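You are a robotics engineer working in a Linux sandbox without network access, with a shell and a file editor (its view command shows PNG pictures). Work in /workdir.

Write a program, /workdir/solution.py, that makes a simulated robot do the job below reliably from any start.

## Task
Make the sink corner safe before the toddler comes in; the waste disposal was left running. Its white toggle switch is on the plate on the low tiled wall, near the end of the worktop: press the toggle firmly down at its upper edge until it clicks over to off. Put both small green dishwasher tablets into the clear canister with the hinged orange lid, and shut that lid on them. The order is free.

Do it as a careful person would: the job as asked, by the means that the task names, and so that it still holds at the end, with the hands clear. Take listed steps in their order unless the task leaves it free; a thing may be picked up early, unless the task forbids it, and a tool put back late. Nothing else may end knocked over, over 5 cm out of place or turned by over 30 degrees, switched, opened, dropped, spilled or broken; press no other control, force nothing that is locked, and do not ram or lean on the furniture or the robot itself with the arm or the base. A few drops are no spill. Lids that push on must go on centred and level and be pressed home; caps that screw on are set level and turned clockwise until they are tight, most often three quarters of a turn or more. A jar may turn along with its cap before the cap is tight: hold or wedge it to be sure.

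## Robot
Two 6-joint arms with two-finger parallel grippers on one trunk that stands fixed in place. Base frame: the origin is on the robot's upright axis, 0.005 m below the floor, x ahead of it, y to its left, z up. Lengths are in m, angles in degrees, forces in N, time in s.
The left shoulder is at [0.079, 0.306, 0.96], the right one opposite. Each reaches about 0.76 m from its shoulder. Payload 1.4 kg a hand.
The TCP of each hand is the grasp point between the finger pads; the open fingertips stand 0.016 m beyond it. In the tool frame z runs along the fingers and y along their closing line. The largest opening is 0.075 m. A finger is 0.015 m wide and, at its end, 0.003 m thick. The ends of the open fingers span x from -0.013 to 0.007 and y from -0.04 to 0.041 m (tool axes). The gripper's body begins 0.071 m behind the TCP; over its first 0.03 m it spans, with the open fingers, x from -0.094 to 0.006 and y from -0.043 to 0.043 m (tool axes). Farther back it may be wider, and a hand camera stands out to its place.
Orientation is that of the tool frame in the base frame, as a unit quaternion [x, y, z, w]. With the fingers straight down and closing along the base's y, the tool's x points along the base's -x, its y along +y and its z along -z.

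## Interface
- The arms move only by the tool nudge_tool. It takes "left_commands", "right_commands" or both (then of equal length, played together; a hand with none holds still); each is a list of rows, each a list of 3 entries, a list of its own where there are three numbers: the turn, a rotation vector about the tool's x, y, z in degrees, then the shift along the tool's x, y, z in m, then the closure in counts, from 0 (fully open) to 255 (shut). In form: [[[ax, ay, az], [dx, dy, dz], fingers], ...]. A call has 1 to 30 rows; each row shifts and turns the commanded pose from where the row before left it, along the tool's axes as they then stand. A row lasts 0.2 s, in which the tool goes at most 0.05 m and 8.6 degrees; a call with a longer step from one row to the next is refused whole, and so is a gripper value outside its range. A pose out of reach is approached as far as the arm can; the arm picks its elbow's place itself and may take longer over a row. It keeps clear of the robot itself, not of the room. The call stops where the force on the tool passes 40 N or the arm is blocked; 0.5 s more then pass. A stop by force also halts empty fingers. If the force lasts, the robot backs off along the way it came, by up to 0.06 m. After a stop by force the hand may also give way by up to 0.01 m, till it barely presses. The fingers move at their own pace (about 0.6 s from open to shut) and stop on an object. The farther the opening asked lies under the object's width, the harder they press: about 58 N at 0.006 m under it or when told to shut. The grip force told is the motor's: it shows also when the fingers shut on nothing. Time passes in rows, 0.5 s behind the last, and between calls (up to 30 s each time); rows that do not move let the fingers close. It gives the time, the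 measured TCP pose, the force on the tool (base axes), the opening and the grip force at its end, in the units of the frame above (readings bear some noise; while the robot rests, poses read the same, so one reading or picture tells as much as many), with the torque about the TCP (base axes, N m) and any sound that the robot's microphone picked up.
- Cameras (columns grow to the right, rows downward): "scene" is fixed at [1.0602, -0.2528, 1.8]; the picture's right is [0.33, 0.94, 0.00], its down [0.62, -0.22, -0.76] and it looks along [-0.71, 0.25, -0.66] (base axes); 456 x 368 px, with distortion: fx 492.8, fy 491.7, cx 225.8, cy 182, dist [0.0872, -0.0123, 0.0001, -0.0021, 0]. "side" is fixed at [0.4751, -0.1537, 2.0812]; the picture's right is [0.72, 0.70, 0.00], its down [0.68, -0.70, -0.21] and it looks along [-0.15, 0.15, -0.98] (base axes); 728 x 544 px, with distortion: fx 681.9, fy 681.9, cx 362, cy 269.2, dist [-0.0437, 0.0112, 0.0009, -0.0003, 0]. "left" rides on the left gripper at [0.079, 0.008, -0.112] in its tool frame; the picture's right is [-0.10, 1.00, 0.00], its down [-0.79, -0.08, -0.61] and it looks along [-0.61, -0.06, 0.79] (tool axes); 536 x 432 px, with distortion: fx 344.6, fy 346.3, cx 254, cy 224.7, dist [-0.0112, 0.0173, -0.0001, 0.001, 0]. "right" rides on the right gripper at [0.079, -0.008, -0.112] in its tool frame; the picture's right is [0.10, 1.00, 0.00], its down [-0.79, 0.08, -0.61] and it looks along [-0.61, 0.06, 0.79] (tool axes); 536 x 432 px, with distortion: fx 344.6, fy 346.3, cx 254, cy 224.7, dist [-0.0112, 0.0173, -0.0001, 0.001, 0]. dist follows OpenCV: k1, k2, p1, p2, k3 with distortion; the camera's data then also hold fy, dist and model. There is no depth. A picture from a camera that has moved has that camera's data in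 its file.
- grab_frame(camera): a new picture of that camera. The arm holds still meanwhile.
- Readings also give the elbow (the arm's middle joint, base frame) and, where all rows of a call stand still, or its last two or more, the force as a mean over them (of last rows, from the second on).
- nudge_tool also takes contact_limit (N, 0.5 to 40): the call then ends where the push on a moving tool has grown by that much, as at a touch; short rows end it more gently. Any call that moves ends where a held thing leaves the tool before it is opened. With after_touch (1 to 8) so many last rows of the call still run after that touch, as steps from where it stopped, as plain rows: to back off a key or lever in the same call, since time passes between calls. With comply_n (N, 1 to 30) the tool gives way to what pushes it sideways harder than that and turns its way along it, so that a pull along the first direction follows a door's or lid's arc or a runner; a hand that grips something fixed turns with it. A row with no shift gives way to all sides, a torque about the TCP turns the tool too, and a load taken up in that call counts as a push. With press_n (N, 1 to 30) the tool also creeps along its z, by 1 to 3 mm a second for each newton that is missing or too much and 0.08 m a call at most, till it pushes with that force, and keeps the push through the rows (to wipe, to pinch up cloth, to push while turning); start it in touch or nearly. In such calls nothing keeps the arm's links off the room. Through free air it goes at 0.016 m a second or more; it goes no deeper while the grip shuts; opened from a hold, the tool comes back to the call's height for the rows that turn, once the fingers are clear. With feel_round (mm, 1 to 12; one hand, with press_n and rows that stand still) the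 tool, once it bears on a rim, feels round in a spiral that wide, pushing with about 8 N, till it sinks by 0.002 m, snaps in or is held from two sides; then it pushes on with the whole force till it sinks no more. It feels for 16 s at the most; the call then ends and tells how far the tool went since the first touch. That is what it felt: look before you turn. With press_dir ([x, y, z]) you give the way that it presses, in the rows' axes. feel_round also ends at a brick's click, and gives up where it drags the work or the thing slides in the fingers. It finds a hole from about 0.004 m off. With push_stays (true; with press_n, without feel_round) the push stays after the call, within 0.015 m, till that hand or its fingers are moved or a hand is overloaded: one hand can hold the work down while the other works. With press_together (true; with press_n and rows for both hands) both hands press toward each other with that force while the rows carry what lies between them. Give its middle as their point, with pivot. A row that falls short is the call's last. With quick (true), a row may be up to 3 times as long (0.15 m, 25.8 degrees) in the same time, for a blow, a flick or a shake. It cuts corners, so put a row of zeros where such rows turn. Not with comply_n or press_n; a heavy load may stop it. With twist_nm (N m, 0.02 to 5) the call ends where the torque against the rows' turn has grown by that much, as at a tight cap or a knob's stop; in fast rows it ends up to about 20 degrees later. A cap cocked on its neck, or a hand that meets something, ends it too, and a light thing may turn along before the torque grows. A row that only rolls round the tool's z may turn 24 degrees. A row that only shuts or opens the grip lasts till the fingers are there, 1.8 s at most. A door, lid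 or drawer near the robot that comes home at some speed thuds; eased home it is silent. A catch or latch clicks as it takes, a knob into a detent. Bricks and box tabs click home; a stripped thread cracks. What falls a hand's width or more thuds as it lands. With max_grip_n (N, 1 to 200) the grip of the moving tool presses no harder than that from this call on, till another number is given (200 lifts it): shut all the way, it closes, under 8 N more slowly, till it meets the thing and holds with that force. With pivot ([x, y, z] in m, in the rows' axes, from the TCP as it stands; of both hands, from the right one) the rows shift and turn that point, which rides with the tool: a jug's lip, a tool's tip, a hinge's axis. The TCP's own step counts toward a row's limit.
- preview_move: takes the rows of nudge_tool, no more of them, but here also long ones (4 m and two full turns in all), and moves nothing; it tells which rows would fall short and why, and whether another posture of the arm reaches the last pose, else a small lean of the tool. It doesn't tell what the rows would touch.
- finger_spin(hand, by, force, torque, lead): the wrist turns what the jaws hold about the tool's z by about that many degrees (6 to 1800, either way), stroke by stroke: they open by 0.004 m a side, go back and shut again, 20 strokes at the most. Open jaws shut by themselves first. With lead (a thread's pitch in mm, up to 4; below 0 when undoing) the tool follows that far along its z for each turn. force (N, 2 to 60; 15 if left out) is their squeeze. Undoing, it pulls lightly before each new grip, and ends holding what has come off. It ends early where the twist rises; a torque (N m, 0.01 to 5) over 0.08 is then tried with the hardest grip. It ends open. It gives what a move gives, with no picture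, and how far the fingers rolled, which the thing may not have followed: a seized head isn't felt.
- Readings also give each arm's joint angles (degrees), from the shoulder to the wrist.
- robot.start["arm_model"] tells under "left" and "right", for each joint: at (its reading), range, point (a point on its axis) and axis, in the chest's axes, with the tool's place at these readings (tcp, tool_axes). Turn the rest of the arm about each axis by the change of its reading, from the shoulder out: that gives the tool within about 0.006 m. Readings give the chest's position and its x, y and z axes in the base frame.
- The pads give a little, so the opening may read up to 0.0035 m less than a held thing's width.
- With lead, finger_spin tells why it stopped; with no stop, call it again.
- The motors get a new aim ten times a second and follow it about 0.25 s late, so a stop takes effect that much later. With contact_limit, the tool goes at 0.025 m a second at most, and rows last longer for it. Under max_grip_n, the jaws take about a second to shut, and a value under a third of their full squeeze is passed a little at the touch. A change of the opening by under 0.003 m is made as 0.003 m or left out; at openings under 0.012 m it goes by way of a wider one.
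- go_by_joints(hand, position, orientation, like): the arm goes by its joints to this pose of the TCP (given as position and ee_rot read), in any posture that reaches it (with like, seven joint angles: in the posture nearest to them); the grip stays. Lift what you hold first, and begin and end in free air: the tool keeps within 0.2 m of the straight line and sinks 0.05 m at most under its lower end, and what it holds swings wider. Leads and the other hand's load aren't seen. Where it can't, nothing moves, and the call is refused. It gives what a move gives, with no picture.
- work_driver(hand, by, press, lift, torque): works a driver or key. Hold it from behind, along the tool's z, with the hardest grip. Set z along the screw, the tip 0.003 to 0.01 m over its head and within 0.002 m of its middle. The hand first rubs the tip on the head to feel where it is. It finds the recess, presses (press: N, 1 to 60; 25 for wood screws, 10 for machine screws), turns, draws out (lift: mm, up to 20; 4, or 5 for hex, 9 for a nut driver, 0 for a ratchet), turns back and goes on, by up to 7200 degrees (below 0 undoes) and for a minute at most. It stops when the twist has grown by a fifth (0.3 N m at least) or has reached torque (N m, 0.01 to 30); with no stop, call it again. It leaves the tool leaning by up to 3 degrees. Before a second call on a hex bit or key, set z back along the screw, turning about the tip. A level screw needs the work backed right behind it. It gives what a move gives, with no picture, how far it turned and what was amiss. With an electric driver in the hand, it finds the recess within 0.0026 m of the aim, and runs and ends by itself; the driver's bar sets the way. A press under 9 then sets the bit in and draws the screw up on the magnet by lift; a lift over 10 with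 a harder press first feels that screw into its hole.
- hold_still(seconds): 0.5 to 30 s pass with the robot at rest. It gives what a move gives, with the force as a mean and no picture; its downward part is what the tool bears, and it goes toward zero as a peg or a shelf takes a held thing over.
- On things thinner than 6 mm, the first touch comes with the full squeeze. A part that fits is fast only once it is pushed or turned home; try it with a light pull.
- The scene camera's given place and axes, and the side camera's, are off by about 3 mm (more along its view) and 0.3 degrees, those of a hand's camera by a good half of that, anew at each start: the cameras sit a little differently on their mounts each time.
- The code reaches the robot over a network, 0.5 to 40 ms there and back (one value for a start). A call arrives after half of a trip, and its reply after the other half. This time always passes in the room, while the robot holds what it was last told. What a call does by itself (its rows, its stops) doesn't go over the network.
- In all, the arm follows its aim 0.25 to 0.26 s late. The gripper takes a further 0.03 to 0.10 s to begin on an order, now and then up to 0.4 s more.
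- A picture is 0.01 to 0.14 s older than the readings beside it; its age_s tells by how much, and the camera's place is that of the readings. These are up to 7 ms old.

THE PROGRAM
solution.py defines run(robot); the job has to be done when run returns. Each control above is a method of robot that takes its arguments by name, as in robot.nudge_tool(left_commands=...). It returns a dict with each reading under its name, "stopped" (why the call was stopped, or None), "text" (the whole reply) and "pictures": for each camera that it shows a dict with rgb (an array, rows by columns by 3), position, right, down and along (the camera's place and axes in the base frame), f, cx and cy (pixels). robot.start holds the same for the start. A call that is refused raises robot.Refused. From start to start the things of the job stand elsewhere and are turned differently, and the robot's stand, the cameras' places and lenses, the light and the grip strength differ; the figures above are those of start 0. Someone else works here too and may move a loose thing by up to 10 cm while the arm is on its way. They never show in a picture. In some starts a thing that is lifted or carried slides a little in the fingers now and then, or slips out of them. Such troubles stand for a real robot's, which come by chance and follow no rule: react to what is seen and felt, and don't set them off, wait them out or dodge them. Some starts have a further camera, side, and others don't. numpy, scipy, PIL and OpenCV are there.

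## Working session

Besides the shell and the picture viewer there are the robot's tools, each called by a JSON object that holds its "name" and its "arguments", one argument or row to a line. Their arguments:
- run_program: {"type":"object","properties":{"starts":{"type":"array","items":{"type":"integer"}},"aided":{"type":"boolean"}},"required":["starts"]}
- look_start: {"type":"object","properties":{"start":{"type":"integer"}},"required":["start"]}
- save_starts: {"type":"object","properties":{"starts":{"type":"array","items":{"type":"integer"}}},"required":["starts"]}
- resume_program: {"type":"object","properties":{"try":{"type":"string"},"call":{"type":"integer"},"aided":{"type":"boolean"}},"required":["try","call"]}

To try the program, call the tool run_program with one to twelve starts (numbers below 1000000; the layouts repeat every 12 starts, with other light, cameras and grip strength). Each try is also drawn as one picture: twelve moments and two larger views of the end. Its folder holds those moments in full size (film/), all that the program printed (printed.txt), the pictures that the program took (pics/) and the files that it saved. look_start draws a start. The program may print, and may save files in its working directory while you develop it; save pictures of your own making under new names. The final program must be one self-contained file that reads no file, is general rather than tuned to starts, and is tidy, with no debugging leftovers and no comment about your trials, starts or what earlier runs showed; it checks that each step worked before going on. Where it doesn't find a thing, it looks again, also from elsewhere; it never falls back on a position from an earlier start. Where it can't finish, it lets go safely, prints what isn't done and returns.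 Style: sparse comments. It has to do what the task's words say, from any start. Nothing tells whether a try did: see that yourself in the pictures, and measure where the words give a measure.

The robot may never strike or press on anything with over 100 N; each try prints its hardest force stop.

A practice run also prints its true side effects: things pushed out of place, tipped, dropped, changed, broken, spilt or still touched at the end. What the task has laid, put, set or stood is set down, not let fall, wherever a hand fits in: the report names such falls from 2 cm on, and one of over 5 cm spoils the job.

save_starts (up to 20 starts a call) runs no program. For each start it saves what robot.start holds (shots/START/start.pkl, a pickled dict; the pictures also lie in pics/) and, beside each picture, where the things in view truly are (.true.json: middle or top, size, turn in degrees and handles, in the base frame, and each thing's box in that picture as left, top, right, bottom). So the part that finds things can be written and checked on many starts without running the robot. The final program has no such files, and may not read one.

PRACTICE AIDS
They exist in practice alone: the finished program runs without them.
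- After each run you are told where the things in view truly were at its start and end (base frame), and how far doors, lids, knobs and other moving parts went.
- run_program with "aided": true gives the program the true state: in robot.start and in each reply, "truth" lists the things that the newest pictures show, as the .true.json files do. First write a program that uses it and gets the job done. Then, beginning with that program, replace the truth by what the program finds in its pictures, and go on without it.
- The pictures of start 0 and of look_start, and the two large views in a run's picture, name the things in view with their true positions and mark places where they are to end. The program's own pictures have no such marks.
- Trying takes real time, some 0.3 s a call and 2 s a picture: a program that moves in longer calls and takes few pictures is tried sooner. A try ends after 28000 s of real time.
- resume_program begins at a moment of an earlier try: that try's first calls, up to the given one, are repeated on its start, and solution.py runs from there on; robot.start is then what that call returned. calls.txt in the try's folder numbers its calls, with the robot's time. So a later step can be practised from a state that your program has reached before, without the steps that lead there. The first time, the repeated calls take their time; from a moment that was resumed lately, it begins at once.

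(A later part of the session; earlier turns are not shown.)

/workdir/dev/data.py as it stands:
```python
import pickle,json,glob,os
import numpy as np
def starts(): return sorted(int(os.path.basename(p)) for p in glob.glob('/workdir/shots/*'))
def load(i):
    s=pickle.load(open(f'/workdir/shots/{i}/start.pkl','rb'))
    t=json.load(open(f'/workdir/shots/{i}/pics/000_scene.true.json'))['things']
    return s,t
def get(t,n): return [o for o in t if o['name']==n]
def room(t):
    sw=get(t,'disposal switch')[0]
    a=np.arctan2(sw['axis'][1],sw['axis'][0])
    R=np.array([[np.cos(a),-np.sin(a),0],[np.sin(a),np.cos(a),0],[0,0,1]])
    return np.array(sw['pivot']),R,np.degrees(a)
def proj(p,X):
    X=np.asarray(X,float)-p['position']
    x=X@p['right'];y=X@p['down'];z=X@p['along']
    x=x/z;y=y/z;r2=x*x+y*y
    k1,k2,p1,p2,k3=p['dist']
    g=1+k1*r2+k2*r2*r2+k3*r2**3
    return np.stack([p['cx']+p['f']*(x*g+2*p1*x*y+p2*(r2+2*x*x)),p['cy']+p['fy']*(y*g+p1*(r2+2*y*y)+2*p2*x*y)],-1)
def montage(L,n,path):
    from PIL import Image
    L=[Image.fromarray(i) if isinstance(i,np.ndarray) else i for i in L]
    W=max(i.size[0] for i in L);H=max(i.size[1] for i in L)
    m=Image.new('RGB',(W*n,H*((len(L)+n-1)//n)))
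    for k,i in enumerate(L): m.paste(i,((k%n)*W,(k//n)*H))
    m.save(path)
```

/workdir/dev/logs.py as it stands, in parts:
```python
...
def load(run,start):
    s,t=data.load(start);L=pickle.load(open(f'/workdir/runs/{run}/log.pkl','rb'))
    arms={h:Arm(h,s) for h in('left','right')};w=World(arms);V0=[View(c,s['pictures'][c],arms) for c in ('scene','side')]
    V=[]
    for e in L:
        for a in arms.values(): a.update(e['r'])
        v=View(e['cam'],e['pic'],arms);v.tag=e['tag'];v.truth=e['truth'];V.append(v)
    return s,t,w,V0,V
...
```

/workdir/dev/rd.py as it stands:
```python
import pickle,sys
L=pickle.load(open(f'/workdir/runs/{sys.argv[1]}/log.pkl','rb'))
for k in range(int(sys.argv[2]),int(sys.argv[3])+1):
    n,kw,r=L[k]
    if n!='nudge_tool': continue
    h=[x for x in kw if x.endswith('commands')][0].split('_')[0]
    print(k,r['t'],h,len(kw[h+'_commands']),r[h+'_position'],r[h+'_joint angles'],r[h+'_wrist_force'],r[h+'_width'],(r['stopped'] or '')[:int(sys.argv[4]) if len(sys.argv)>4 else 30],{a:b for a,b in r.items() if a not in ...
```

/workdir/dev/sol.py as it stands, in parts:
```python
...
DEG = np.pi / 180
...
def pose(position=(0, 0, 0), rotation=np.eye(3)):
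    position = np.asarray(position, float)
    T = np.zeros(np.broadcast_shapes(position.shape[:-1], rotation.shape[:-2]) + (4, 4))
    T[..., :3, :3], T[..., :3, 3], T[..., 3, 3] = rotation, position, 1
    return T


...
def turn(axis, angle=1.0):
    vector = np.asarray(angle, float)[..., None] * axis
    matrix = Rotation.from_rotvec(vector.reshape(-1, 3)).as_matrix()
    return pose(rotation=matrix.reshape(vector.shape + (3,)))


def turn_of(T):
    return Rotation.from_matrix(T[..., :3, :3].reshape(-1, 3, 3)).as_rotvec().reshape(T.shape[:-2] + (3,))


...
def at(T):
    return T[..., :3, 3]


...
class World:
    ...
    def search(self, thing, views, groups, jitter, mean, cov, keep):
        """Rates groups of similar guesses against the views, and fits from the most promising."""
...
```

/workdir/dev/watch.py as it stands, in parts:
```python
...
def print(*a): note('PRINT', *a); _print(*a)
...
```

```bash
cd /workdir && sed -n '1,100p' runs/017_start1201/notes.txt | cut -c1-180; python3 dev/rd.py 017_start1201 84 114; ls runs/017_start1201/pics | head -60; cat dev/m.py dev/show.py
```

```text
  0     0   see room ok sup 124 sh 0.66 sur 0 [124.]
  0     0   see canister ok sup 38 sh 0.60 sur 0 [38.] at [-70, 280, -23] yaw 266 lid 100.0
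  9    23   see canister ok sup 38 sh 0.60 sur 0 [38.] at [-70, 280, -23] yaw 266 lid 100.0
 17    34   grip left 75 74.9 
 18    34   see room ok sup 129 sh 0.74 sur 6 [129.]
 27    45   grip left 75 74.9 
 28    45   see room ok sup 105 sh 0.79 sur 3 [105.]
 40    65   grip right 75 74.9 
 41    65   see room ok sup 126 sh 0.73 sur 4 [126.]
 44    69   grip right 75 74.9 
 45    69   see room ok sup 116 sh 0.81 sur 0 [116.]
 45    69 plan Flick left 53.7 [1.49, -0.342, -1.179, 0.0] [1.  0.  0.  2.  0.7 0.6 0. ]
 45    69 plan Flick right 0.6 [1.59, 0.111, -0.894, 0.004] [0.4 0.4 0.  0.1 0.3 0.5 0. ]
 56    84   grip right 75 74.9 
 57    84   see room ok sup 27 sh 0.45 sur 2 [27.]
 57    84 toggle -0.32
 58    88   grip right 0 0.0 
 61    96   settled [1, 0, 1] trim [-0.1  0.4  0.4  0.3 -0.6  0. ]
 62    96   see room NO sup 5 sh 0.19 sur 9 [5.]
 62    96   settled [1, 0, 1] trim [-0.1  0.4  0.4  0.3 -0.6  0. ]
 68   106 PRINT    heard 68 click
 71   118   grip right 75 74.9 
 72   118   see room ok sup 26 sh 0.48 sur 0 [26.]
 72   118 toggle 0.29
 74   118   see room ok sup 26 sh 0.48 sur 0 [26.]
 74   118   see canister ok sup 38 sh 0.59 sur 0 [38.  0.] at [-70, 280, -23] yaw 266 lid 100.0
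 74   118     tablet? scene [-79, 528, -108] sup 33 sh 0.56 up 1
 74   118     tablet? scene [73, 470, -109] sup 20 sh 0.45 up 1
 74   118     tablet? scene [-79, 528, -109] sup 33 sh 0.56 up 1
 74   118     tablet? scene [73, 470, -109] sup 20 sh 0.55 up 1
 74   118 observed True loose [[-79, 528, -108], [73, 470, -109]] stored []
 74   118 plan Deposit left 0.1 [2.661, 0.112, 0.293, 0.004, 0.0, 0.006, -0.302, 0.283] [0.  0.2 0.3 0.  0.  0.  0.1 0.  0.  0.1]
 74   118 plan Deposit right 0.7 [2.464, 0.029, -0.118, 0.008, 0.008, 0.016, -0.52, -0.342] [0.2 0.6 0.  0.  0.  0.2 0.4 0.2 0.  0.2]
 74   118 plan Grasp left 0.1 [-3.122, 0.254, 0.028, -0.0, 0.15] [0.1 0.  0.  0.  0.  0.  0.  0.1 0.  0.1 0.1 0.  0.  0.  0.1]
 74   118 plan Grasp right 0.2 [0.005, 0.943, 0.003, -0.0, 0.943] [0.  0.  0.  0.  0.  0.  0.  0.  0.  0.3 0.  0.  0.2 0.  0. ]
 74   118 plan Grasp left 0.0 [-3.141, 0.45, -0.0, 0.0, 0.446] [0. 0. 0. 0. 0. 0. 0. 0. 0. 0. 0. 0. 0. 0. 0.]
 74   118 plan Grasp right 89.0 [3.254, 1.421, 0.183, -0.003, 0.598] [0.6 1.7 0.  0.  0.1 0.2 0.2 0.7 0.3 0.6 0.5 0.  0.6 0.4 0. ]
 85   141   grip left 56 55.9 
 85   141   settled [-1, 2, 1] trim 0.0
 87   141   see room ok sup 32 sh 0.50 sur 6 [32.]
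 87   141   see canister ok sup 39 sh 0.58 sur 1 [38.  1.] at [-72, 279, -22] yaw 267 lid 100.0
 87   141   see tablet ok sup 24 sh 0.50 sur 10 [24.] at [68, 469, -109] in tool [-1, -13, 77]
 89   145   settled [1, -1, 1] trim [-0.1  0.1  0.5 -0.5 -0.1 -0.3]
 90   145   see tablet ok sup 28 sh 0.50 sur 2 [28.] at [71, 464, -109] in tool [-4, -1, 37]
 96   152   settled [-3, -1, 4] trim [ 0.4  2.2  1.4 -4.1 -0.3  0.1]
 97   152   see tablet ok sup 27 sh 0.56 sur 1 [27.] at [73, 462, -109] in tool [-5, 0, 17]
103   158   settled [-5, -1, 4] trim [ 1.2  4.8  1.7 -9.2 -0.5  0.8]
104   158   see tablet ok sup 28 sh 0.58 sur 0 [28.] at [74, 462, -109] in tool [-5, 0, 18]
110   164   settled [-6, -1, 0] trim [  1.3   6.3   2.8 -15.4  -1.6   2.1]
113   167   grip left 56 55.7 
114   170 PRINT store_tablets: the left arm did not get there: stopped in row 1 (left hand): the force on the tool passed its limit at 42 N (the readings are from after the stop); 
116   170   see room NO sup 20 sh 0.62 sur 2 [20.]
116   170   see canister ok sup 38 sh 0.60 sur 0 [38.  0.] at [-71, 279, -22] yaw 267 lid 100.0
116   170     tablet? scene [-80, 528, -108] sup 33 sh 0.56 up 1
116   170     tablet? scene [80, 479, -108] sup 12 sh 0.49 up 1
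116   170     tablet? scene [-80, 529, -109] sup 27 sh 0.56 up 1
116   170     tablet? scene [-80, 528, -108] sup 33 sh 0.57 up 1
116   170     tablet? left [77, 472, -109] sup 30 sh 0.62 up 1
116   170     tablet? left [71, 477, -109] sup 18 sh 0.38 up 1
116   170     tablet? left [77, 471, -109] sup 30 sh 0.62 up 1
116   170 observed True loose [[-80, 528, -108], [77, 471, -109]] stored []
116   170 plan Deposit left 0.2 [2.658, 0.105, 0.285, 0.004, 0.0, 0.006, -0.31, 0.285] [0.  0.2 0.2 0.  0.  0.  0.1 0.  0.  0.1]
116   170 plan Deposit right 0.7 [2.463, 0.039, -0.138, 0.011, 0.007, 0.016, -0.555, -0.293] [0.2 0.6 0.  0.  0.  0.2 0.4 0.2 0.  0.2]
116   170 plan Grasp left 0.1 [0.019, 0.246, 0.024, 0.0, 0.152] [0.1 0.  0.  0.  0.  0.  0.  0.1 0.  0.1 0.1 0.  0.  0.  0.1]
116   170 plan Grasp right 0.1 [3.148, 0.89, 0.004, -0.0, 0.89] [0.  0.  0.  0.  0.  0.  0.  0.  0.  0.3 0.  0.  0.2 0.  0.1]
116   170 plan Grasp left 0.0 [-3.142, 0.451, 0.0, 0.0, 0.448] [0. 0. 0. 0. 0. 0. 0. 0. 0. 0. 0. 0. 0. 0. 0.]
116   170 plan Grasp right 99.0
128   194   grip right 56 56.2 
129   194   settled [1, -1, 1] trim [ 0.2  0.3 -0.2  0.  -0.1  0.3]
131   194   see room NO sup 9 sh 0.53 sur 1 [9.]
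131   194   see canister ok sup 38 sh 0.59 sur 0 [38.  0.] at [-71, 279, -22] yaw 267 lid 100.0
131   194   see tablet ok sup 24 sh 0.64 sur 1 [24.] at [-80, 530, -108] in tool [-6, 2, 76]
133   198   settled [0, 0, 1] trim [ 0.2  0.5 -0.2 -0.5  0.2  1.1]
134   198   see tablet ok sup 28 sh 0.60 sur 0 [28.] at [-81, 529, -108] in tool [-1, 0, 31]
140   205   settled [1, 2, 2] trim [ 0.3  0.8  0.4  0.1 -0.2  0.9]
141   205   see tablet ok sup 26 sh 0.55 sur 0 [26.] at [-80, 530, -108] in tool [1, 1, 11]
142   207   grip right 0 25.4 
144   211 plan Deposit right 0.6 [2.446, -0.019, -0.106, 0.008, 0.007, 0.015, -0.575, -0.269] [0.1 0.5 0.  0.  0.  0.2 0.4 0.2 0.  0.2]
155   224   see room ok sup 53 sh 0.75 sur 1 [53.]
155   224   see canister ok sup 31 sh 0.42 sur 2 [21. 10.] at [-71, 280, -21] yaw 265 lid 100.0
155   224 observed True loose [[77, 471, -109]] stored []
155   224   grip right 0 25.4 
159   229   settled [1, -1, 0] trim [-0.7  0.4  0.2 -0.3 -0.8  0.8]
165   237   settled [0, 0, -1] trim [ 0.1 -0.2  1.  -0.7 -0.3  0.1]
167   242   grip right 39 38.4 
169   248   grip right 60 60.5 
171   248   see room ok sup 48 sh 0.81 sur 0 [48.]
171   248   see canister ok sup 34 sh 0.43 sur 0 [18. 16.] at [-71, 280, -21] yaw 266 lid 100.0
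171   248     tablet? scene [-62, 276, -97] sup 21 sh 0.56 up 1
171   248     tablet? scene [80, 480, -109] sup 20 sh 0.55 up 1
171   248     tablet? scene [80, 480, -109] sup 19 sh 0.54 up 1
171   248     tablet? scene [-63, 276, -97] sup 21 sh 0.56 up 1
171   248     tablet? right [-64, 275, -97] sup 34 sh 0.59 up 1
171   248     tablet? right [-64, 275, -97] sup 34 sh 0.59 up 1
171   248     tablet? right [-42, 271, -98] sup 11 sh 0.19 up 1
171   248 observed True loose [[80, 480, -109]] stored [[-64, 275, -97]]
171   248 plan Deposit left 0.6 [2.633, 0.072, 0.376, 0.002, 0.003, 0.017, -0.313, 0.176] [0.  0.2 0.3 0.  0.4 0.1 0.5 0.3 0.  0.1]
171   248 plan Deposit right 0.9 [2.438, -0.019, -0.073, 0.001, 0.009, 0.022, -0.441, -0.445] [0.2 0.4 0.  0.  0.3 0.2 0.6 0.4 0.  0.2]
171   248 plan Grasp left 0.0 [3.141, 0.447, -0.001, -0.0, 0.442] [0. 0. 0. 0. 0. 0. 0. 0. 0. 0. 0. 0. 0. 0. 0.]
171   248 plan Grasp right 51.3 [-2.973, 1.429, 0.177, -0.008, 0.878] [0.9 1.2 0.  0.  0.  0.2 0.3 0.7 0.6 0.6 0.4 0.  0.6 0.4 0. ]
84 139.5 left 2 [0.4335, 0.3153, 0.9811] [-1.0, 11.0, 0.0, 92.5, 54.2, 95.8, 10.4] [-3.9, 0.7, -2.3] 0.0749  {}
85 141.2 left 3 [0.4333, 0.3149, 0.9811] [-0.9, 11.1, 0.0, 92.4, 54.4, 95.9, 10.7] [-2.4, 0.6, -1.0] 0.0559  {}
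88 144.2 left 9 [0.4544, 0.3069, 0.9446] [0.7, 16.2, 0.0, 94.3, 47.6, 98.0, 15.0] [-1.5, 0.8, 0.8] 0.0559  {}
89 145.1 left 2 [0.4544, 0.3055, 0.9418] [0.9, 16.2, 0.0, 95.1, 46.8, 98.0, 15.2] [0.6, 1.0, 3.8] 0.0559  {}
91 147.1 left 7 [0.4648, 0.3069, 0.9239] [0.7, 19.5, 0.0, 94.8, 44.2, 98.0, 15.3] [-2.7, -0.8, 2.8] 0.0559  {}
92 148.0 left 2 [0.465, 0.3072, 0.924] [0.7, 19.7, 0.0, 94.4, 44.5, 98.0, 15.3] [-5.7, -0.6, 2.8] 0.0559  {}
93 148.9 left 2 [0.4651, 0.3076, 0.9236] [0.6, 19.7, 0.0, 94.4, 44.5, 98.0, 15.2] [-6.6, -1.6, 4.7] 0.0559  {}
94 149.9 left 2 [0.4653, 0.3076, 0.9236] [0.6, 20.1, 0.0, 93.9, 45.0, 98.0, 15.2] [-6.5, -2.2, 9.0] 0.0559  {}
95 150.8 left 2 [0.4653, 0.3076, 0.9235] [0.6, 20.0, 0.0, 94.0, 45.0, 98.0, 15.2] [-3.7, -2.8, 10.4] 0.0559  {}
96 151.7 left 2 [0.4655, 0.3079, 0.9235] [0.6, 20.0, 0.0, 94.0, 44.9, 98.1, 15.3] [-4.1, -2.6, 11.4] 0.0559  {}
98 153.3 left 5 [0.4656, 0.308, 0.9237] [0.6, 20.2, 0.0, 93.7, 45.2, 98.1, 15.3] [-3.3, -3.0, 12.4] 0.0557  {}
99 154.2 left 2 [0.4659, 0.3078, 0.924] [0.6, 20.4, 0.0, 93.3, 45.6, 98.2, 15.5] [-11.5, -3.3, 11.2] 0.0559  {}
100 155.2 left 2 [0.4662, 0.3079, 0.924] [0.5, 20.5, 0.0, 93.2, 45.6, 98.1, 15.4] [-12.9, -4.6, 13.9] 0.0557  {}
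101 156.2 left 2 [0.4664, 0.3081, 0.924] [0.5, 20.7, 0.0, 92.9, 45.9, 98.1, 15.6] [-10.1, -5.7, 16.1] 0.0557  {}
102 157.1 left 2 [0.4664, 0.3085, 0.924] [0.4, 20.6, 0.0, 93.0, 45.8, 97.9, 15.6] [-7.1, -5.6, 20.7] 0.0557  {}
103 158.1 left 2 [0.4666, 0.3086, 0.9241] [0.4, 20.7, 0.0, 92.9, 45.8, 97.9, 15.6] [-9.7, -5.5, 22.4] 0.0557  {}
105 159.7 left 5 [0.4667, 0.3088, 0.9242] [0.2, 21.0, 0.0, 92.4, 46.4, 97.6, 15.5] [-14.5, -5.8, 20.5] 0.0557  {}
106 160.6 left 2 [0.4668, 0.3089, 0.9242] [0.2, 21.0, 0.0, 92.4, 46.3, 97.6, 15.4] [-11.7, -5.9, 23.6] 0.0557  {}
107 161.6 left 2 [0.4668, 0.309, 0.9239] [0.2, 20.9, 0.0, 92.6, 46.1, 97.6, 15.4] [-11.6, -7.3, 24.7] 0.0557  {}
108 162.5 left 2 [0.4665, 0.309, 0.9204] [0.2, 21.5, 0.0, 92.5, 46.1, 97.6, 15.1] [-14.5, -6.3, 25.1] 0.0557  {}
109 163.4 left 2 [0.4666, 0.3091, 0.9203] [0.3, 21.3, 0.0, 92.8, 45.8, 97.8, 15.1] [-14.4, -6.8, 26.4] 0.0557  {}
110 164.3 left 2 [0.4667, 0.3091, 0.9201] [0.3, 21.2, 0.0, 93.1, 45.5, 97.8, 15.1] [-14.0, -7.6, 27.0] 0.0557  {}
112 166.1 left 3 [0.4542, 0.316, 0.9246] [-0.1, 20.4, 0.0, 92.7, 49.0, 98.8, 13.7] [-4.2, -0.1, 2.6] 0.0276 stopped in row 1 (left hand):  {'stops so far': '1, the hardest at 42 N', 'stopped in row 1 (left hand)': 'the force on the tool passed its limit at 42 N (the readings are from after the stop); the commanded pose is now the measured one'}
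113 167.2 left 3 [0.4646, 0.317, 0.9262] [-0.1, 20.4, 0.0, 92.9, 46.2, 99.1, 13.6] [-1.5, -0.1, 0.8] 0.0557  {'stops so far': '1, the hardest at 42 N'}
114 170.1 left 12 [0.4564, 0.3059, 0.9684] [1.1, 15.3, 0.0, 90.4, 51.4, 98.7, 15.3] [0.3, -1.3, -1.8] 0.0557  {'stops so far': '1, the hardest at 42 N'}
000_left.json
000_left.png
000_right.json
000_right.png
000_scene.json
000_scene.png
000_side.json
000_side.png
012_scene.json
012_scene.png
014_scene.json
014_scene.png
016_scene.json
016_scene.png
018_scene.json
018_scene.png
021_left.json
021_left.png
022_scene.json
022_scene.png
024_scene.json
024_scene.png
026_scene.json
026_scene.png
028_scene.json
028_scene.png
031_left.json
031_left.png
032_scene.json
032_scene.png
034_scene.json
034_scene.png
036_scene.json
036_scene.png
046_right.json
046_right.png
047_scene.json
047_scene.png
050_right.json
050_right.png
051_scene.json
051_scene.png
053_scene.json
053_scene.png
055_scene.json
055_scene.png
057_scene.json
057_scene.png
059_scene.json
059_scene.png
062_right.json
062_right.png
069_right.json
069_right.png
082_right.json
082_right.png
083_scene.json
083_scene.png
084_right.json
084_right.png
import sys;sys.path.insert(0,'/workdir/dev')
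import data,numpy as np
from PIL import Image
d=sys.argv[1];n=int(sys.argv[2])
data.montage([np.array(Image.open(f'/workdir/runs/{d}/pics/{f}.png').convert('RGB')) for f in sys.argv[3:]],n,'/workdir/pics/a.png')
# replays a run with its own solution.py and draws the state right after the given calls' fits
import sys,runpy,numpy as np,replay,data,cv2,io,contextlib,os
run=sys.argv[1];ks=[int(x) for x in sys.argv[3:]]
src=open(f'/workdir/runs/{run}/solution.py').read().split('\nimport pickle, time')[0]
G={};exec(src,G)
exec(open('logs.py').read().split('def overlay')[1].join(['def overlay','']),G)
r=replay.Replay(run);ims=[];views={};J=[]
v0=G['Driver'].view
def view(s,c): v=v0(s,c);views[r.k]=v;J[:]=[s];return v
G['Driver'].view=view
n0=r.next
def nxt(name,**kw):
    if name=='nudge_tool':
        for k in [k for k in ks if k<=r.k]:
            w=J[0].world;ks.remove(k);ims.append(G['overlay'](w,views[k],[G['ROOM'],G['CANISTER']]+w.tablets,1.3))
            for t in data.get(r.log[k][2].get('truth',r.log[0][2].get('truth',[])),'dishwasher tablet'): print(k,'true',(G['apply'](np.linalg.inv(w.where(G['ROOM'])),t['centre'])*1e3).round())
        if not ks: raise replay.End()
    return n0(name,**kw)
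r.next=nxt
try: G['run'](r)
except replay.End as e: print('end',r.k)
data.montage(ims,min(len(ims),2),'/workdir/pics/'+sys.argv[2]+'.png')
```

```bash
cd /workdir && ls runs/017_start1201/pics | grep png | sed -n '30,45p'; head -30 runs/017_start1201/calls.txt | cut -c1-150; cat dev/replay.py
```

```text
084_right.png
085_scene.png
093_scene.png
097_scene.png
098_left.png
101_left.png
109_left.png
117_left.png
124_left.png
129_scene.png
130_left.png
131_scene.png
138_scene.png
140_scene.png
145_scene.png
146_right.png
1 10.4 s nudge_tool
2 12.6 s nudge_tool
3 14.7 s nudge_tool
4 15.6 s nudge_tool
5 17.7 s nudge_tool
6 19.8 s nudge_tool
7 21.9 s nudge_tool
8 22.8 s nudge_tool
9 22.8 s grab_frame
10 25.7 s nudge_tool
11 25.8 s grab_frame
12 28.1 s nudge_tool
13 28.1 s grab_frame
14 30.5 s nudge_tool
15 30.5 s grab_frame
16 32.8 s nudge_tool
17 33.7 s nudge_tool
18 33.7 s grab_frame
19 34.6 s grab_frame
20 37.0 s nudge_tool
21 37.0 s grab_frame
22 39.3 s nudge_tool
23 39.3 s grab_frame
24 41.7 s nudge_tool
25 41.7 s grab_frame
26 44.0 s nudge_tool
27 45.0 s nudge_tool
28 45.0 s grab_frame
29 45.9 s grab_frame
30 48.3 s nudge_tool
import pickle,glob,sys,os,numpy as np
from PIL import Image
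class End(BaseException): pass
class Replay:
    class Refused(Exception): pass
    def __init__(s,run):
        s.dir=f'/workdir/runs/{run}';s.log=pickle.load(open(s.dir+'/log.pkl','rb'));s.k=-1;s.files=dict(zip([k for k,e in enumerate(s.log) if e[0]=='grab_frame'],sorted((f for f in glob.glob(s.dir+'/pics/*.png') if '/000_' not in f[-15:]),key=lambda f:int(os.path.basename(f).split('_')[0]))));s.start=s.next('start')
    def next(s,name,**kw):
        s.k+=1
        if s.k>=len(s.log) or s.log[s.k][0]!=name: raise End(s.k)
        return s.get(s.k)
    def get(s,k):
        d=s.log[k][2]
        for c,p in d['pictures'].items(): p['rgb']=np.array(Image.open(s.files[k] if k else f'{s.dir}/pics/000_{c}.png').convert('RGB'))
        return d
    def __getattr__(s,name): return lambda **kw:s.next(name,**kw)
def views(run,S):
    r=Replay(run);arms={h:S.Arm(h,r.start) for h in('left','right')};w=S.World(arms);V0=[S.View(c,r.start['pictures'][c],arms) for c in ('scene','side')];V=[]
    for k,(n,kw,d) in enumerate(r.log):
        if n=='nudge_tool':
            for a in arms.values(): a.update(d)
        if n=='grab_frame':
            v=S.View(kw['camera'],r.get(k)['pictures'][kw['camera']],arms);v.k=k;v.truth=d.get('truth');V.append(v)
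    return w,V0,V
```

```bash
cd /workdir && python3 dev/m.py 017_start1201 3 097_scene 098_left 101_left 109_left 124_left 130_left
```

```text
(no output)
```

View /workdir/pics/a.png

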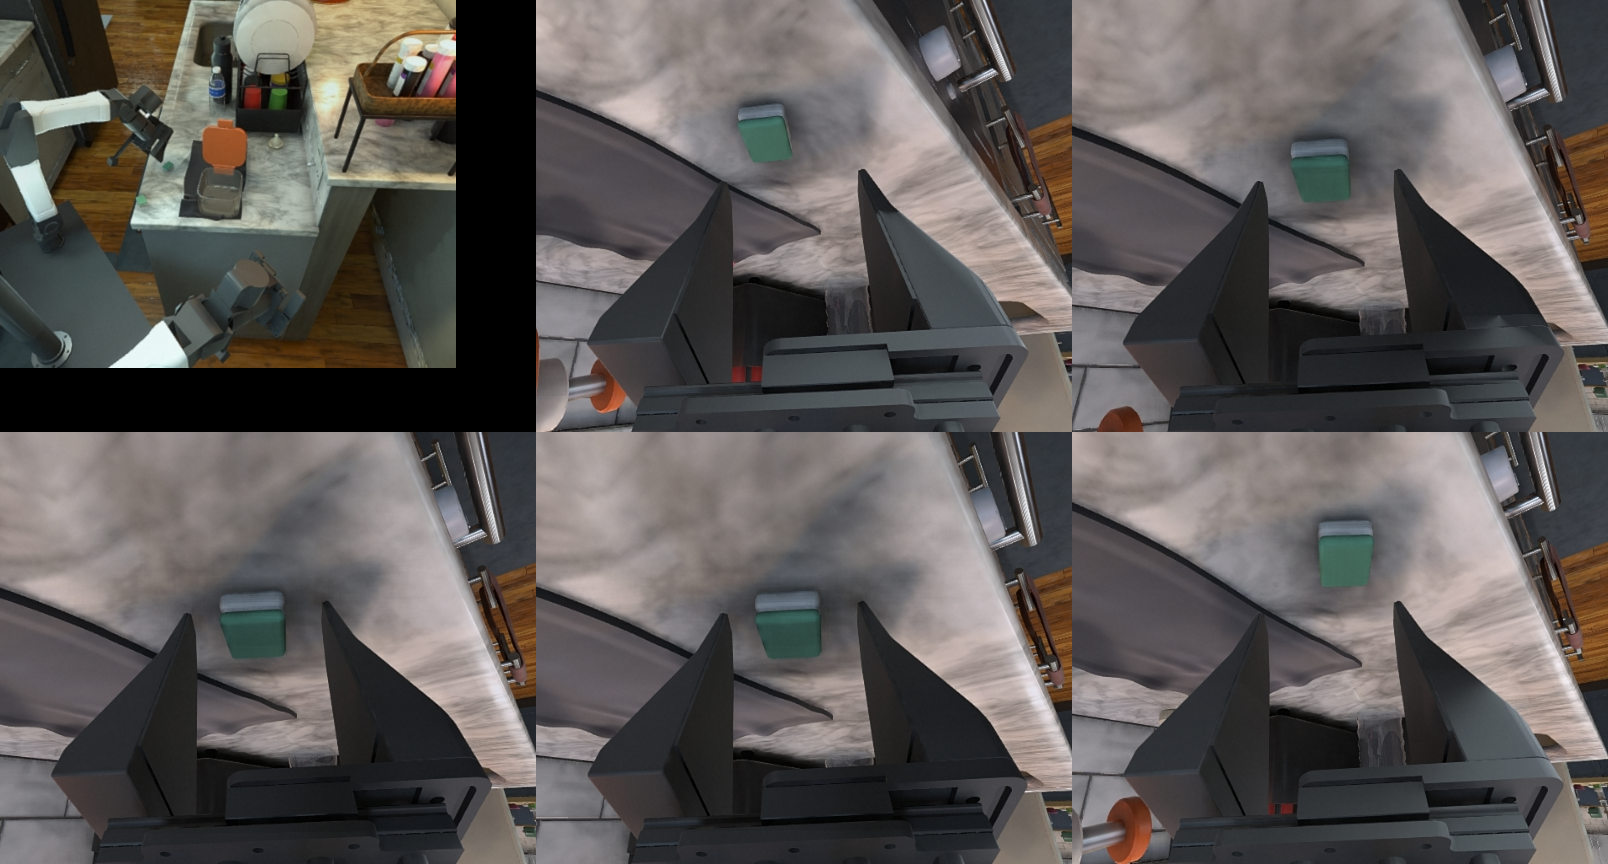

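```bash
cd /workdir && python3 dev/rd.py 017_start1202 60 108 | cut -c1-170; python3 - <<'E'
import glob,re,numpy as np
tr=[]
for f in glob.glob('runs/01[3-7]*/notes.txt'):
    for l in open(f):
        m=re.search(r'settled \[(.*?)\] trim \[(.*?)\]',l)
        if m:
            e=np.array(eval(m[1]));t=np.array([float(x) for x in m[2].split()])
            tr.append((np.linalg.norm(e),np.abs(t).max(),f[5:20],l.strip()))
a=np.array([t[:2] for t in tr]);print(len(a),np.percentile(a[:,1],[50,75,90,95,98,100]))
for t in tr:
    if t[1]>2.2: print(t[2],t[3])
E
```

```text
60 99.8 right 3 [0.7121, -0.3923, 1.0768] [-6.2, 37.2, 0.0, 67.1, 2.6, 84.1, -60.3] [1.1, -0.1, 0.3] 0.0  {}
61 104.5 right 21 [0.7585, -0.3944, 1.069] [-6.0, 51.5, 0.0, 44.6, 9.9, 84.2, -60.3] [-8.0, -0.6, -1.8] 0.0  {}
62 105.4 right 2 [0.7599, -0.3938, 1.0616] [-5.9, 53.0, 0.0, 42.3, 12.2, 84.5, -60.1] [-10.4, 0.3, -1.5] 0.0  {}
64 107.8 right 7 [0.7626, -0.3947, 1.0433] [-5.9, 52.6, 0.0, 48.2, 5.7, 84.6, -60.2] [1.9, -0.4, 3.2] 0.0  {}
65 109.5 right 6 [0.7625, -0.3945, 1.042] [-5.8, 52.5, 0.0, 48.7, 5.2, 84.8, -60.3] [-0.1, -0.2, 3.0] 0.0  {}
66 111.3 right 6 [0.7621, -0.3944, 1.0415] [-5.8, 52.5, 0.0, 48.7, 5.4, 84.9, -60.3] [5.6, -0.7, 6.2] 0.0  {}
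67 113.0 right 6 [0.7619, -0.3942, 1.0407] [-5.7, 52.6, 0.0, 48.6, 5.7, 85.0, -60.1] [-4.1, 0.0, 2.6] 0.0  {}
68 114.7 right 6 [0.762, -0.3943, 1.0394] [-5.8, 52.6, 0.0, 48.6, 5.7, 85.0, -60.2] [-0.8, -0.2, 5.4] 0.0  {}
69 116.5 right 6 [0.7617, -0.3942, 1.0379] [-5.7, 52.8, 0.0, 48.4, 6.1, 85.1, -60.2] [-4.1, 0.3, 6.9] 0.0  {}
70 118.2 right 6 [0.7612, -0.3942, 1.0365] [-5.8, 52.7, 0.0, 48.8, 6.0, 85.0, -60.3] [-0.3, 0.2, 9.4] 0.0  {}
71 119.9 right 6 [0.7611, -0.3945, 1.0355] [-5.8, 52.7, 0.0, 49.0, 5.9, 85.0, -60.4] [2.5, -0.8, 11.9] 0.0  {}
72 121.6 right 6 [0.761, -0.3943, 1.0343] [-5.8, 52.7, 0.0, 48.9, 6.1, 85.0, -60.3] [-0.9, 0.2, 11.2] 0.0  {}
73 123.4 right 6 [0.761, -0.3944, 1.0333] [-5.8, 52.9, 0.0, 48.4, 6.7, 85.0, -60.3] [-3.2, 0.1, 12.1] 0.0  {}
74 125.1 right 6 [0.7608, -0.3944, 1.0323] [-5.8, 52.9, 0.0, 48.8, 6.5, 85.0, -60.3] [-0.4, -1.0, 13.4] 0.0  {}
75 126.6 right 5 [0.7599, -0.3944, 1.0286] [-5.8, 53.0, 0.0, 48.7, 7.1, 85.0, -60.4] [-2.8, 0.8, 16.1] 0.0  {}
76 128.7 right 5 [0.7625, -0.3961, 1.0451] [-5.8, 51.7, 0.0, 50.8, 2.6, 85.1, -61.1] [-18.7, 1.9, 0.8] 0.0 stopped in row 5 (right hand): {'stops so far': 1, 'stopped in 
77 131.2 right 10 [0.7574, -0.3939, 1.049] [-5.8, 54.0, 0.0, 41.0, 15.3, 85.0, -59.9] [-7.3, 0.5, -1.6] 0.0  {'stops so far': 1}
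78 135.7 right 20 [0.7145, -0.3927, 1.0502] [-6.2, 40.5, 0.0, 63.0, 8.6, 84.2, -59.7] [0.0, 0.4, -2.0] 0.0  {'stops so far': 1}
79 137.4 right 3 [0.7144, -0.3924, 1.0514] [-6.2, 40.3, 0.0, 63.0, 8.6, 84.1, -59.7] [7.3, 0.7, 0.8] 0.0749  {'stops so far': 1}
81 139.7 right 4 [0.7133, -0.3925, 1.055] [-6.3, 39.8, 0.0, 63.6, 8.0, 84.0, -59.4] [3.2, 0.4, -1.2] 0.0749  {'stops so far': 1}
82 140.7 right 2 [0.7133, -0.3925, 1.0551] [-6.3, 39.8, 0.0, 63.7, 8.0, 84.0, -59.4] [5.1, -1.1, 0.4] 0.0749  {'stops so far': 1}
84 145.6 right 3 [0.7128, -0.3926, 1.0548] [-6.3, 39.5, 0.0, 64.3, 7.4, 84.1, -59.2] [1.9, -0.2, -0.9] 0.0  {'stops so far': 1}
85 150.2 right 20 [0.7556, -0.3942, 1.0518] [-6.0, 53.3, 0.0, 41.7, 15.0, 84.4, -58.7] [-14.6, 1.1, -2.9] 0.0  {'stops so far': 1}
86 151.1 right 2 [0.759, -0.3942, 1.0489] [-5.9, 53.3, 0.0, 43.6, 11.9, 84.5, -59.0] [-7.7, -1.0, -2.5] 0.0  {'stops so far': 1}
87 152.0 right 2 [0.7598, -0.3939, 1.0526] [-5.9, 53.2, 0.0, 43.5, 11.4, 84.6, -59.1] [3.2, -1.0, 0.2] 0.0  {'stops so far': 1}
88 153.0 right 2 [0.7595, -0.394, 1.0561] [-5.9, 52.4, 0.0, 45.0, 9.8, 84.6, -59.5] [7.2, -1.3, 1.5] 0.0  {'stops so far': 1}
89 154.0 right 2 [0.7602, -0.3932, 1.0584] [-5.8, 52.5, 0.0, 44.4, 10.1, 84.6, -59.6] [-7.9, -0.1, -3.3] 0.0  {'stops so far': 1}
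90 154.9 right 2 [0.7599, -0.3931, 1.0608] [-5.8, 52.3, 0.0, 44.3, 10.1, 84.6, -59.5] [4.4, -1.3, -1.1] 0.0  {'stops so far': 1}
92 157.4 right 7 [0.7592, -0.3928, 1.045] [-5.8, 51.0, 0.0, 51.0, 4.1, 84.6, -59.6] [7.2, -1.0, 2.0] 0.0  {'stops so far': 1}
93 159.1 right 6 [0.7584, -0.3926, 1.0444] [-5.7, 50.7, 0.0, 51.8, 3.5, 84.7, -59.7] [10.4, -1.5, 1.8] 0.0  {'stops so far': 1}
94 160.8 right 6 [0.7578, -0.3923, 1.0435] [-5.7, 50.5, 0.0, 52.5, 2.9, 84.7, -59.7] [6.3, -1.4, 3.5] 0.0  {'stops so far': 1}
95 162.6 right 6 [0.7575, -0.3927, 1.0419] [-5.7, 50.3, 0.0, 53.2, 2.3, 84.7, -59.7] [-1.9, -0.3, 1.9] 0.0  {'stops so far': 1}
96 164.3 right 6 [0.757, -0.3925, 1.0412] [-5.7, 50.2, 0.0, 53.6, 2.0, 84.6, -59.7] [3.5, -1.9, 4.7] 0.0  {'stops so far': 1}
97 166.0 right 6 [0.7568, -0.3924, 1.04] [-5.7, 50.3, 0.0, 53.4, 2.5, 84.6, -59.9] [1.7, -0.7, 6.4] 0.0  {'stops so far': 1}
98 167.8 right 6 [0.7563, -0.3924, 1.0384] [-5.8, 50.2, 0.0, 53.7, 2.6, 84.5, -60.0] [3.6, -1.4, 7.2] 0.0  {'stops so far': 1}
99 169.5 right 6 [0.7561, -0.3922, 1.0372] [-5.7, 50.2, 0.0, 54.0, 2.3, 84.5, -59.9] [5.1, -1.5, 9.3] 0.0  {'stops so far': 1}
100 171.2 right 6 [0.756, -0.392, 1.0366] [-5.8, 50.1, 0.0, 54.3, 2.1, 84.5, -59.8] [4.2, -1.5, 9.1] 0.0  {'stops so far': 1}
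101 172.9 right 6 [0.7558, -0.3923, 1.0354] [-5.8, 49.9, 0.0, 54.9, 1.5, 84.4, -60.0] [3.7, -1.9, 10.6] 0.0  {'stops so far': 1}
102 174.7 right 6 [0.7556, -0.3921, 1.0344] [-5.8, 50.1, 0.0, 54.4, 2.2, 84.4, -60.0] [4.1, -1.0, 10.8] 0.0  {'stops so far': 1}
103 176.4 right 6 [0.7549, -0.3919, 1.0312] [-5.8, 50.1, 0.0, 55.1, 1.9, 84.4, -60.0] [6.5, -1.5, 13.1] 0.0  {'stops so far': 1}
104 177.9 right 5 [0.7528, -0.3898, 1.0244] [-5.6, 50.0, 0.0, 55.5, 2.9, 84.4, -60.1] [0.8, -0.8, 15.0] 0.0  {'heard': 'click', 'stops so far': 1}
105 182.8 right 22 [0.7525, -0.3887, 1.0341] [-5.4, 49.2, 0.0, 55.5, 2.6, 84.7, -60.2] [1.1, -1.2, 5.0] 0.0  {'stops so far': 1}
106 187.8 right 22 [0.7576, -0.3901, 1.0778] [-5.6, 50.6, 0.0, 45.3, 9.1, 84.6, -59.7] [-8.8, 0.9, -3.0] 0.0  {'stops so far': 1}
107 192.3 right 20 [0.7124, -0.3896, 1.0791] [-5.9, 37.0, 0.0, 67.3, 2.1, 84.5, -59.8] [10.5, -1.2, 1.6] 0.0  {'stops so far': 1}
108 194.7 right 3 [0.7124, -0.3885, 1.0778] [-5.8, 37.1, 0.0, 67.3, 2.2, 84.5, -59.8] [0.8, -0.3, 0.1] 0.0746  {'stops so far': 1}
466 [ 0.8    1.3    3.1    4.575  7.24  15.4  ]
014_start500007 78   151   settled [2, 0, 2] trim [-0.4  1.7  1.8  3.5 -0.9  0.1]
013_start31/not 115   200   settled [1, 0, 5] trim [-0.9  2.1  1.7  2.3 -3.6  1.2]
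013_start31/not 122   206   settled [1, 0, 3] trim [-0.7  3.1  1.9  3.5 -3.2  0.7]
013_start31/not 136   228   settled [1, 0, -1] trim [-0.9 -2.5  3.1 -2.1 -1.  -1.2]
013_start31/not 147   244   settled [2, -2, 2] trim [-0.2  0.5  0.7  3.1 -0.6 -0.3]
017_start1201/n 96   152   settled [-3, -1, 4] trim [ 0.4  2.2  1.4 -4.1 -0.3  0.1]
017_start1201/n 103   158   settled [-5, -1, 4] trim [ 1.2  4.8  1.7 -9.2 -0.5  0.8]
017_start1201/n 110   164   settled [-6, -1, 0] trim [  1.3   6.3   2.8 -15.4  -1.6   2.1]
017_start1201/n 181   269   settled [1, 0, -1] trim [ 0.   0.5 -2.4  4.6 -0.1 -0.4]
017_start1201/n 189   277   settled [-1, 0, -2] trim [-0.1 -1.3 -1.1  4.3 -0.1 -0.2]
017_start1201/n 203   289   settled [-2, 0, 3] trim [ 0.   2.5  0.3 -0.6  0.6 -0.1]
017_start1201/n 210   296   settled [-3, 0, 3] trim [ 0.3  3.2  2.3 -5.2  1.7 -0.1]
017_start1201/n 228   319   settled [-1, 1, -1] trim [-0.1  3.8 -9.1  7.9  1.1 -0. ]
017_start1201/n 234   326   settled [1, 0, 1] trim [-0.   0.5 -3.6  4.2  1.3 -1. ]
017_start1201/n 259   366   settled [-1, -1, -2] trim [-1.6 -1.7  0.1  4.6 -0.8 -1.2]
015_start36/not 132   198   settled [0, -1, 3] trim [ 0.5  3.1  0.8 -0.8 -1.2  0.8]
015_start36/not 139   204   settled [0, -1, 3] trim [ 0.8  3.9  2.2 -2.1 -1.9  0.8]
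015_start37/not 236   337   settled [-1, 0, 0] trim [ 0.7  1.5 -2.8  1.8  0.3  0.4]
014_start612340 71   148   settled [-1, 0, 3] trim [ 1.2  2.8  1.  -2.7  0.2 -0.1]
015_start40/not 62    99   settled [0, 1, 1] trim [ 0.1  2.6 -4.2  1.6  0.5  0.1]
013_start30/not 67   131   settled [0, 0, 4] trim [ 0.6  2.9  1.5 -1.6 -0.  -0.1]
013_start30/not 74   137   settled [0, 0, 4] trim [ 0.8  4.7  1.5 -1.7  0.3 -0.3]
013_start30/not 88   162   settled [-1, 0, 2] trim [-1.1  1.8 -2.8  1.1 -0.2  0.2]
013_start33/not 68   145   settled [2, -1, 3] trim [ 0.6  2.3  2.5 -0.7  0.2  0.1]
013_start33/not 133   251   settled [5, -4, 9] trim [-0.2  2.6  1.4  2.5 -0.8  0.5]
013_start34/not 69   135   settled [-1, 1, 3] trim [-0.7  2.9  0.9 -2.   0.4 -0.1]
013_start34/not 76   142   settled [-1, 1, 3] trim [-1.1  4.2  1.4 -3.6  0.8 -0.5]
017_start47/not 139   219   settled [2, -1, 0] trim [ -0.4   5.6 -10.3   9.8   0.3   0.6]
017_start1204/n 193   288   settled [0, 1, -3] trim [ 0.7 -3.   4.3 -2.7  0.6  0.9]
016_start41/not 152   224   settled [-1, -3, 2] trim [ 0.5  1.5  0.3 -3.   0.1  0.5]
016_start41/not 159   230   settled [-1, -3, 2] trim [ 0.8  2.3  0.7 -5.9 -1.   0.5]
017_start1205/n 377   529   settled [-1, 1, -8] trim [-0.3  2.1 -2.9  1.8 -0.4 -0.3]
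013_start29/not 66   137   settled [-2, 0, 2] trim [ 0.7  1.6  0.6 -3.4 -0.  -0.1]
013_start29/not 73   143   settled [-3, 0, 2] trim [ 1.1  2.6  1.6 -7.1 -0.3  0.2]
013_start29/not 80   150   settled [-3, 0, 2] trim [  1.6   3.9   2.  -10.1  -0.5   0.5]
013_start29/not 193   339   settled [0, -3, 4] trim [ 0.6  1.5  1.9 -4.5 -0.7  0.3]
013_start29/not 200   346   settled [0, -3, 3] trim [ 1.4  3.2  2.  -7.4 -0.6  1. ]
013_start29/not 207   352   settled [0, -3, 3] trim [ 1.9  5.5  1.5 -9.8 -1.5  1.7]
016_start47/not 115   173   settled [0, 1, -1] trim [-0.  -2.7  2.4 -4.3  2.4 -0.5]
016_start47/not 117   174   settled [0, 0, -1] trim [-0.1 -2.6  2.2 -4.2  2.4 -0.5]
016_start47/not 212   322   settled [2, 0, 1] trim [ -0.1   7.2 -14.   11.6  -0.8   0.7]
016_start47/not 292   454   settled [1, 0, -1] trim [-0.1 -2.6  2.  -3.9  2.  -0.1]
016_start47/not 298   459   settled [0, -2, -1] trim [-0.2 -2.6  2.4 -5.   2.  -0.2]
014_start45678/ 63   144   settled [0, 0, -1] trim [-1.   2.4 -2.6  0.7 -0.1  0.3]
014_start240019 78   148   settled [3, -1, 3] trim [-0.   2.3  0.9  2.9  0.2  0.6]
014_start240019 85   155   settled [3, -1, 3] trim [ 0.   2.6  2.6  3.7 -0.3 -0.3]
014_start240019 129   221   settled [3, 2, 7] trim [-1.3  2.3  0.4  1.7 -0.6  0.4]
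014_start240019 136   227   settled [3, 2, 5] trim [-1.8  3.1  1.6  3.6 -1.   0.3]
014_start240019 143   234   settled [2, 1, 4] trim [-2.3  3.4  3.   5.1 -1.   0.3]
013_start27/not 128   248   settled [6, -3, 9] trim [ 0.1  2.5  1.1  3.9 -0.1 -0. ]
017_start1202/n 90   155   settled [1, 1, -1] trim [ 0.2 -2.8  3.  -5.1 -0.  -0.9]
017_start1202/n 91   155   settled [1, 1, -1] trim [ 0.2 -2.8  3.  -5.1 -0.  -0.9]
017_start1202/n 128   223   settled [1, -1, -2] trim [-0.4 -1.1  3.9 -7.3  1.7 -3.4]
017_start1202/n 133   229   settled [0, -1, 2] trim [-0.4  0.4  3.1 -6.4  1.2 -3.6]
017_start1202/n 140   236   settled [1, 3, 5] trim [-1.3  0.9  4.1 -4.3  0.3 -3. ]
017_start1202/n 147   242   settled [1, 3, 5] trim [-1.3  2.   3.9 -1.8  2.5 -3.2]
017_start1202/n 154   248   settled [0, 2, 4] trim [-1.6  2.5  4.   0.6  2.6 -3.1]
017_start1202/n 185   294   settled [0, 0, 0] trim [ 0.7  2.4 -0.7  0.3  0.9 -0.1]
015_start38/not 148   213   settled [3, -1, 4] trim [ 0.1  0.9  1.1  4.8 -0.3  0.7]
015_start38/not 155   220   settled [2, 0, 4] trim [0.3 0.9 1.9 6.9 0.1 1. ]
015_start38/not 198   280   settled [1, 0, -1] trim [ 0.1 -2.3  2.8 -1.6  0.2  0.1]
014_start500002 57   124   settled [-2, 1, 3] trim [-0.6  2.4 -0.4 -1.7 -0.  -0.1]
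014_start500002 64   130   settled [-3, 2, 3] trim [-1.2  3.1  1.4 -6.1  0.8  0.1]
014_start500002 71   137   settled [-3, 2, 3] trim [-1.8  4.9  1.2 -8.9  1.6 -0.3]
```

```bash
cd /workdir/dev && export OMP_NUM_THREADS=1 && cat > t_lag.py <<'E'
from sol import *
import glob,pickle
for f in sorted(glob.glob('../runs/01[0-7]*/log.pkl')):
    L=pickle.load(open(f,'rb'))
    P=lambda r,h: pose(r[h+'_position'],Rotation.from_quat(r[h+'_ee_rot']).as_matrix())
    C={h:P(L[0][2],h) for h in('left','right')};prev=None
    for k,(n,kw,r) in enumerate(L):
        if n!='nudge_tool': continue
        h=[x for x in kw if x.endswith('commands')][0].split('_')[0]
        for a,d,_ in kw[h+'_commands']: C[h]=C[h]@pose(d)@turn(np.array(a)*DEG)
        if 'click' in str(r.get('heard')) or r['stopped']:
            E=inv(prev)@C[h]
            print(f[8:-8],k,h,r.get('heard'),(r['stopped'] or '')[28:60],'lag mm',(at(C[h]-prev)*1e3).round(),'%.0f'%(norm(at(E))*1e3),'deg %.1f'%(norm(turn_of(E))/DEG),'F',pf,'reach %.2f'%norm(at(prev)[:2]-[.079,-.306]))
            break
        prev=P(r,h);pf=r[h+'_wrist_force'][2]
L=pickle.load(open('../runs/017_start1202/log.pkl','rb'));print(L[76][2]['text'])
E
python3 t_lag.py
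```

```text
011_start0 37 right click  lag mm [-14.  12. -56.] 59 deg 12.5 F 10.3 reach 0.40
011_start1 43 right click  lag mm [-14.  12. -74.] 76 deg 14.4 F 8.8 reach 0.56
011_start2 37 right click  lag mm [  -8.   -4. -116.] 117 deg 18.5 F 6.7 reach 0.73
011_start5 32 right click  lag mm [ -9.  -2. -41.] 42 deg 8.1 F 4.8 reach 0.47
012_start1 43 right click  lag mm [ -30.    7. -104.] 108 deg 20.4 F 13.5 reach 0.56
012_start2 35 right click  lag mm [  -9.   -7. -144.] 145 deg 22.4 F 8.3 reach 0.73
012_start23 31 right click  lag mm [ -8.   3. -46.] 47 deg 8.7 F 2.4 reach 0.57
012_start5 31 right click  lag mm [-10.  -2. -42.] 43 deg 8.4 F 3.4 reach 0.47
013_start27 38 right click  lag mm [-15.  11. -62.] 64 deg 12.9 F 8.0 reach 0.47
013_start29 40 right click  lag mm [-37.  -5. -97.] 104 deg 20.7 F 11.9 reach 0.46
013_start30 32 right click  lag mm [-14.  -0. -47.] 49 deg 10.4 F 6.2 reach 0.41
013_start31 41 right click  lag mm [-29.  10. -73.] 79 deg 16.9 F 13.1 reach 0.41
013_start33 38 right click  lag mm [-12.  -6. -96.] 97 deg 14.8 F 5.2 reach 0.71
013_start34 37 right click  lag mm [-23.  -1. -74.] 78 deg 16.3 F 9.1 reach 0.48
014_start240019 45 right click  lag mm [-34.  12. -78.] 86 deg 18.9 F 11.5 reach 0.41
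014_start45678 30 right click  lag mm [ -8.  -2. -28.] 29 deg 6.3 F 4.2 reach 0.41
014_start500002 33 right click  lag mm [-18.  -2. -64.] 67 deg 13.9 F 9.2 reach 0.48
014_start500007 37 right click  lag mm [-15.  11. -63.] 65 deg 13.0 F 11.6 reach 0.47
014_start612340 39 right click  lag mm [ -24.   -3. -167.] 169 deg 24.8 F 8.6 reach 0.74
014_start731456 38 right click  lag mm [-12.  12. -52.] 55 deg 11.4 F 8.8 reach 0.42
014_start88211 41 right click  lag mm [  -6.   -1. -136.] 136 deg 20.3 F 6.3 reach 0.75
014_start999903 40 right click  lag mm [ -7.   7. -34.] 36 deg 7.3 F 0.8 reach 0.46
015_start36 82 right click  lag mm [-18.  16. -62.] 66 deg 13.9 F 11.7 reach 0.40
015_start37 82 right click  lag mm [ -47.   19. -110.] 121 deg 24.6 F 14.9 reach 0.49
015_start38 71 right click  lag mm [ -10.   -5. -151.] 151 deg 23.2 F 7.9 reach 0.73
015_start40 67 right click  lag mm [  -5.   -0. -107.] 107 deg 15.5 F 5.8 reach 0.75
015_start44 75 right click  lag mm [-25.  20. -87.] 93 deg 19.3 F 17.7 reach 0.42
016_start39 69 right click  lag mm [-27.  18. -90.] 96 deg 18.9 F 12.7 reach 0.47
016_start41 68 right click  lag mm [-19.  -4. -63.] 66 deg 13.0 F 6.0 reach 0.47
016_start43 61 right click  lag mm [-14.   7. -45.] 48 deg 10.2 F 6.9 reach 0.41
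016_start47 69 right click ): the force on the tool passed  lag mm [-23.   7. -96.] 99 deg 18.3 F 11.0 reach 0.57
017_start1201 68 right click  lag mm [ -13.   -6. -124.] 125 deg 18.3 F 5.9 reach 0.72
017_start1202 76 right None ): the arm was blocked (hand on  lag mm [ -99.   15. -221.] 243 deg 40.0 F 16.1 reach 0.69
017_start1203 65 right click  lag mm [ -9.   7. -39.] 41 deg 7.8 F 7.7 reach 0.47
017_start1204 69 right click  lag mm [-17.  16. -69.] 73 deg 14.4 F 10.9 reach 0.45
017_start1205 63 right click  lag mm [-11.  -2. -42.] 44 deg 8.6 F 3.8 reach 0.46
017_start47 65 right click  lag mm [-20.   5. -87.] 89 deg 16.4 F 10.9 reach 0.57
t: 128.7
left_position: [0.3691, 0.2986, 1.094]
left_ee_rot: [-0.007, 0.851, -0.002, 0.525]
left_wrist_force: [0.5, -0.4, 0.3]
left_ft_torque: [-0.04, 0.02, 0.03]
left_width: 0.0749
left_gripper_force: 0.1
left_joint angles: [0.5, -34.6, 0.0, 123.7, 27.6, 90.8, 1.0]
left_elbow: [-0.07, 0.3011, 1.177]
right_position: [0.7625, -0.3961, 1.0451]
right_ee_rot: [-0.391, 0.691, -0.306, 0.526]
right_wrist_force: [-18.7, 1.9, 0.8]
right_ft_torque: [-0.05, -0.11, 0.01]
right_width: 0.0
right_gripper_force: 10.4
right_joint angles: [-5.8, 51.7, 0.0, 50.8, 2.6, 85.1, -61.1]
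right_elbow: [0.2859, -0.3229, 1.1231]
right joints allow a turn about the tool's z of: [180.0, -50.0]
chest position: [-0.0002, -0.0001, 0.96]
chest axes: [[1.0, 0.0, 0.0003], [0.0, 1.0, -0.0001], [-0.0003, 0.0001, 1.0]]
stops so far: 1
stopped in row 5 (right hand): the arm was blocked (hand on something outside); the commanded pose is now the measured one
```

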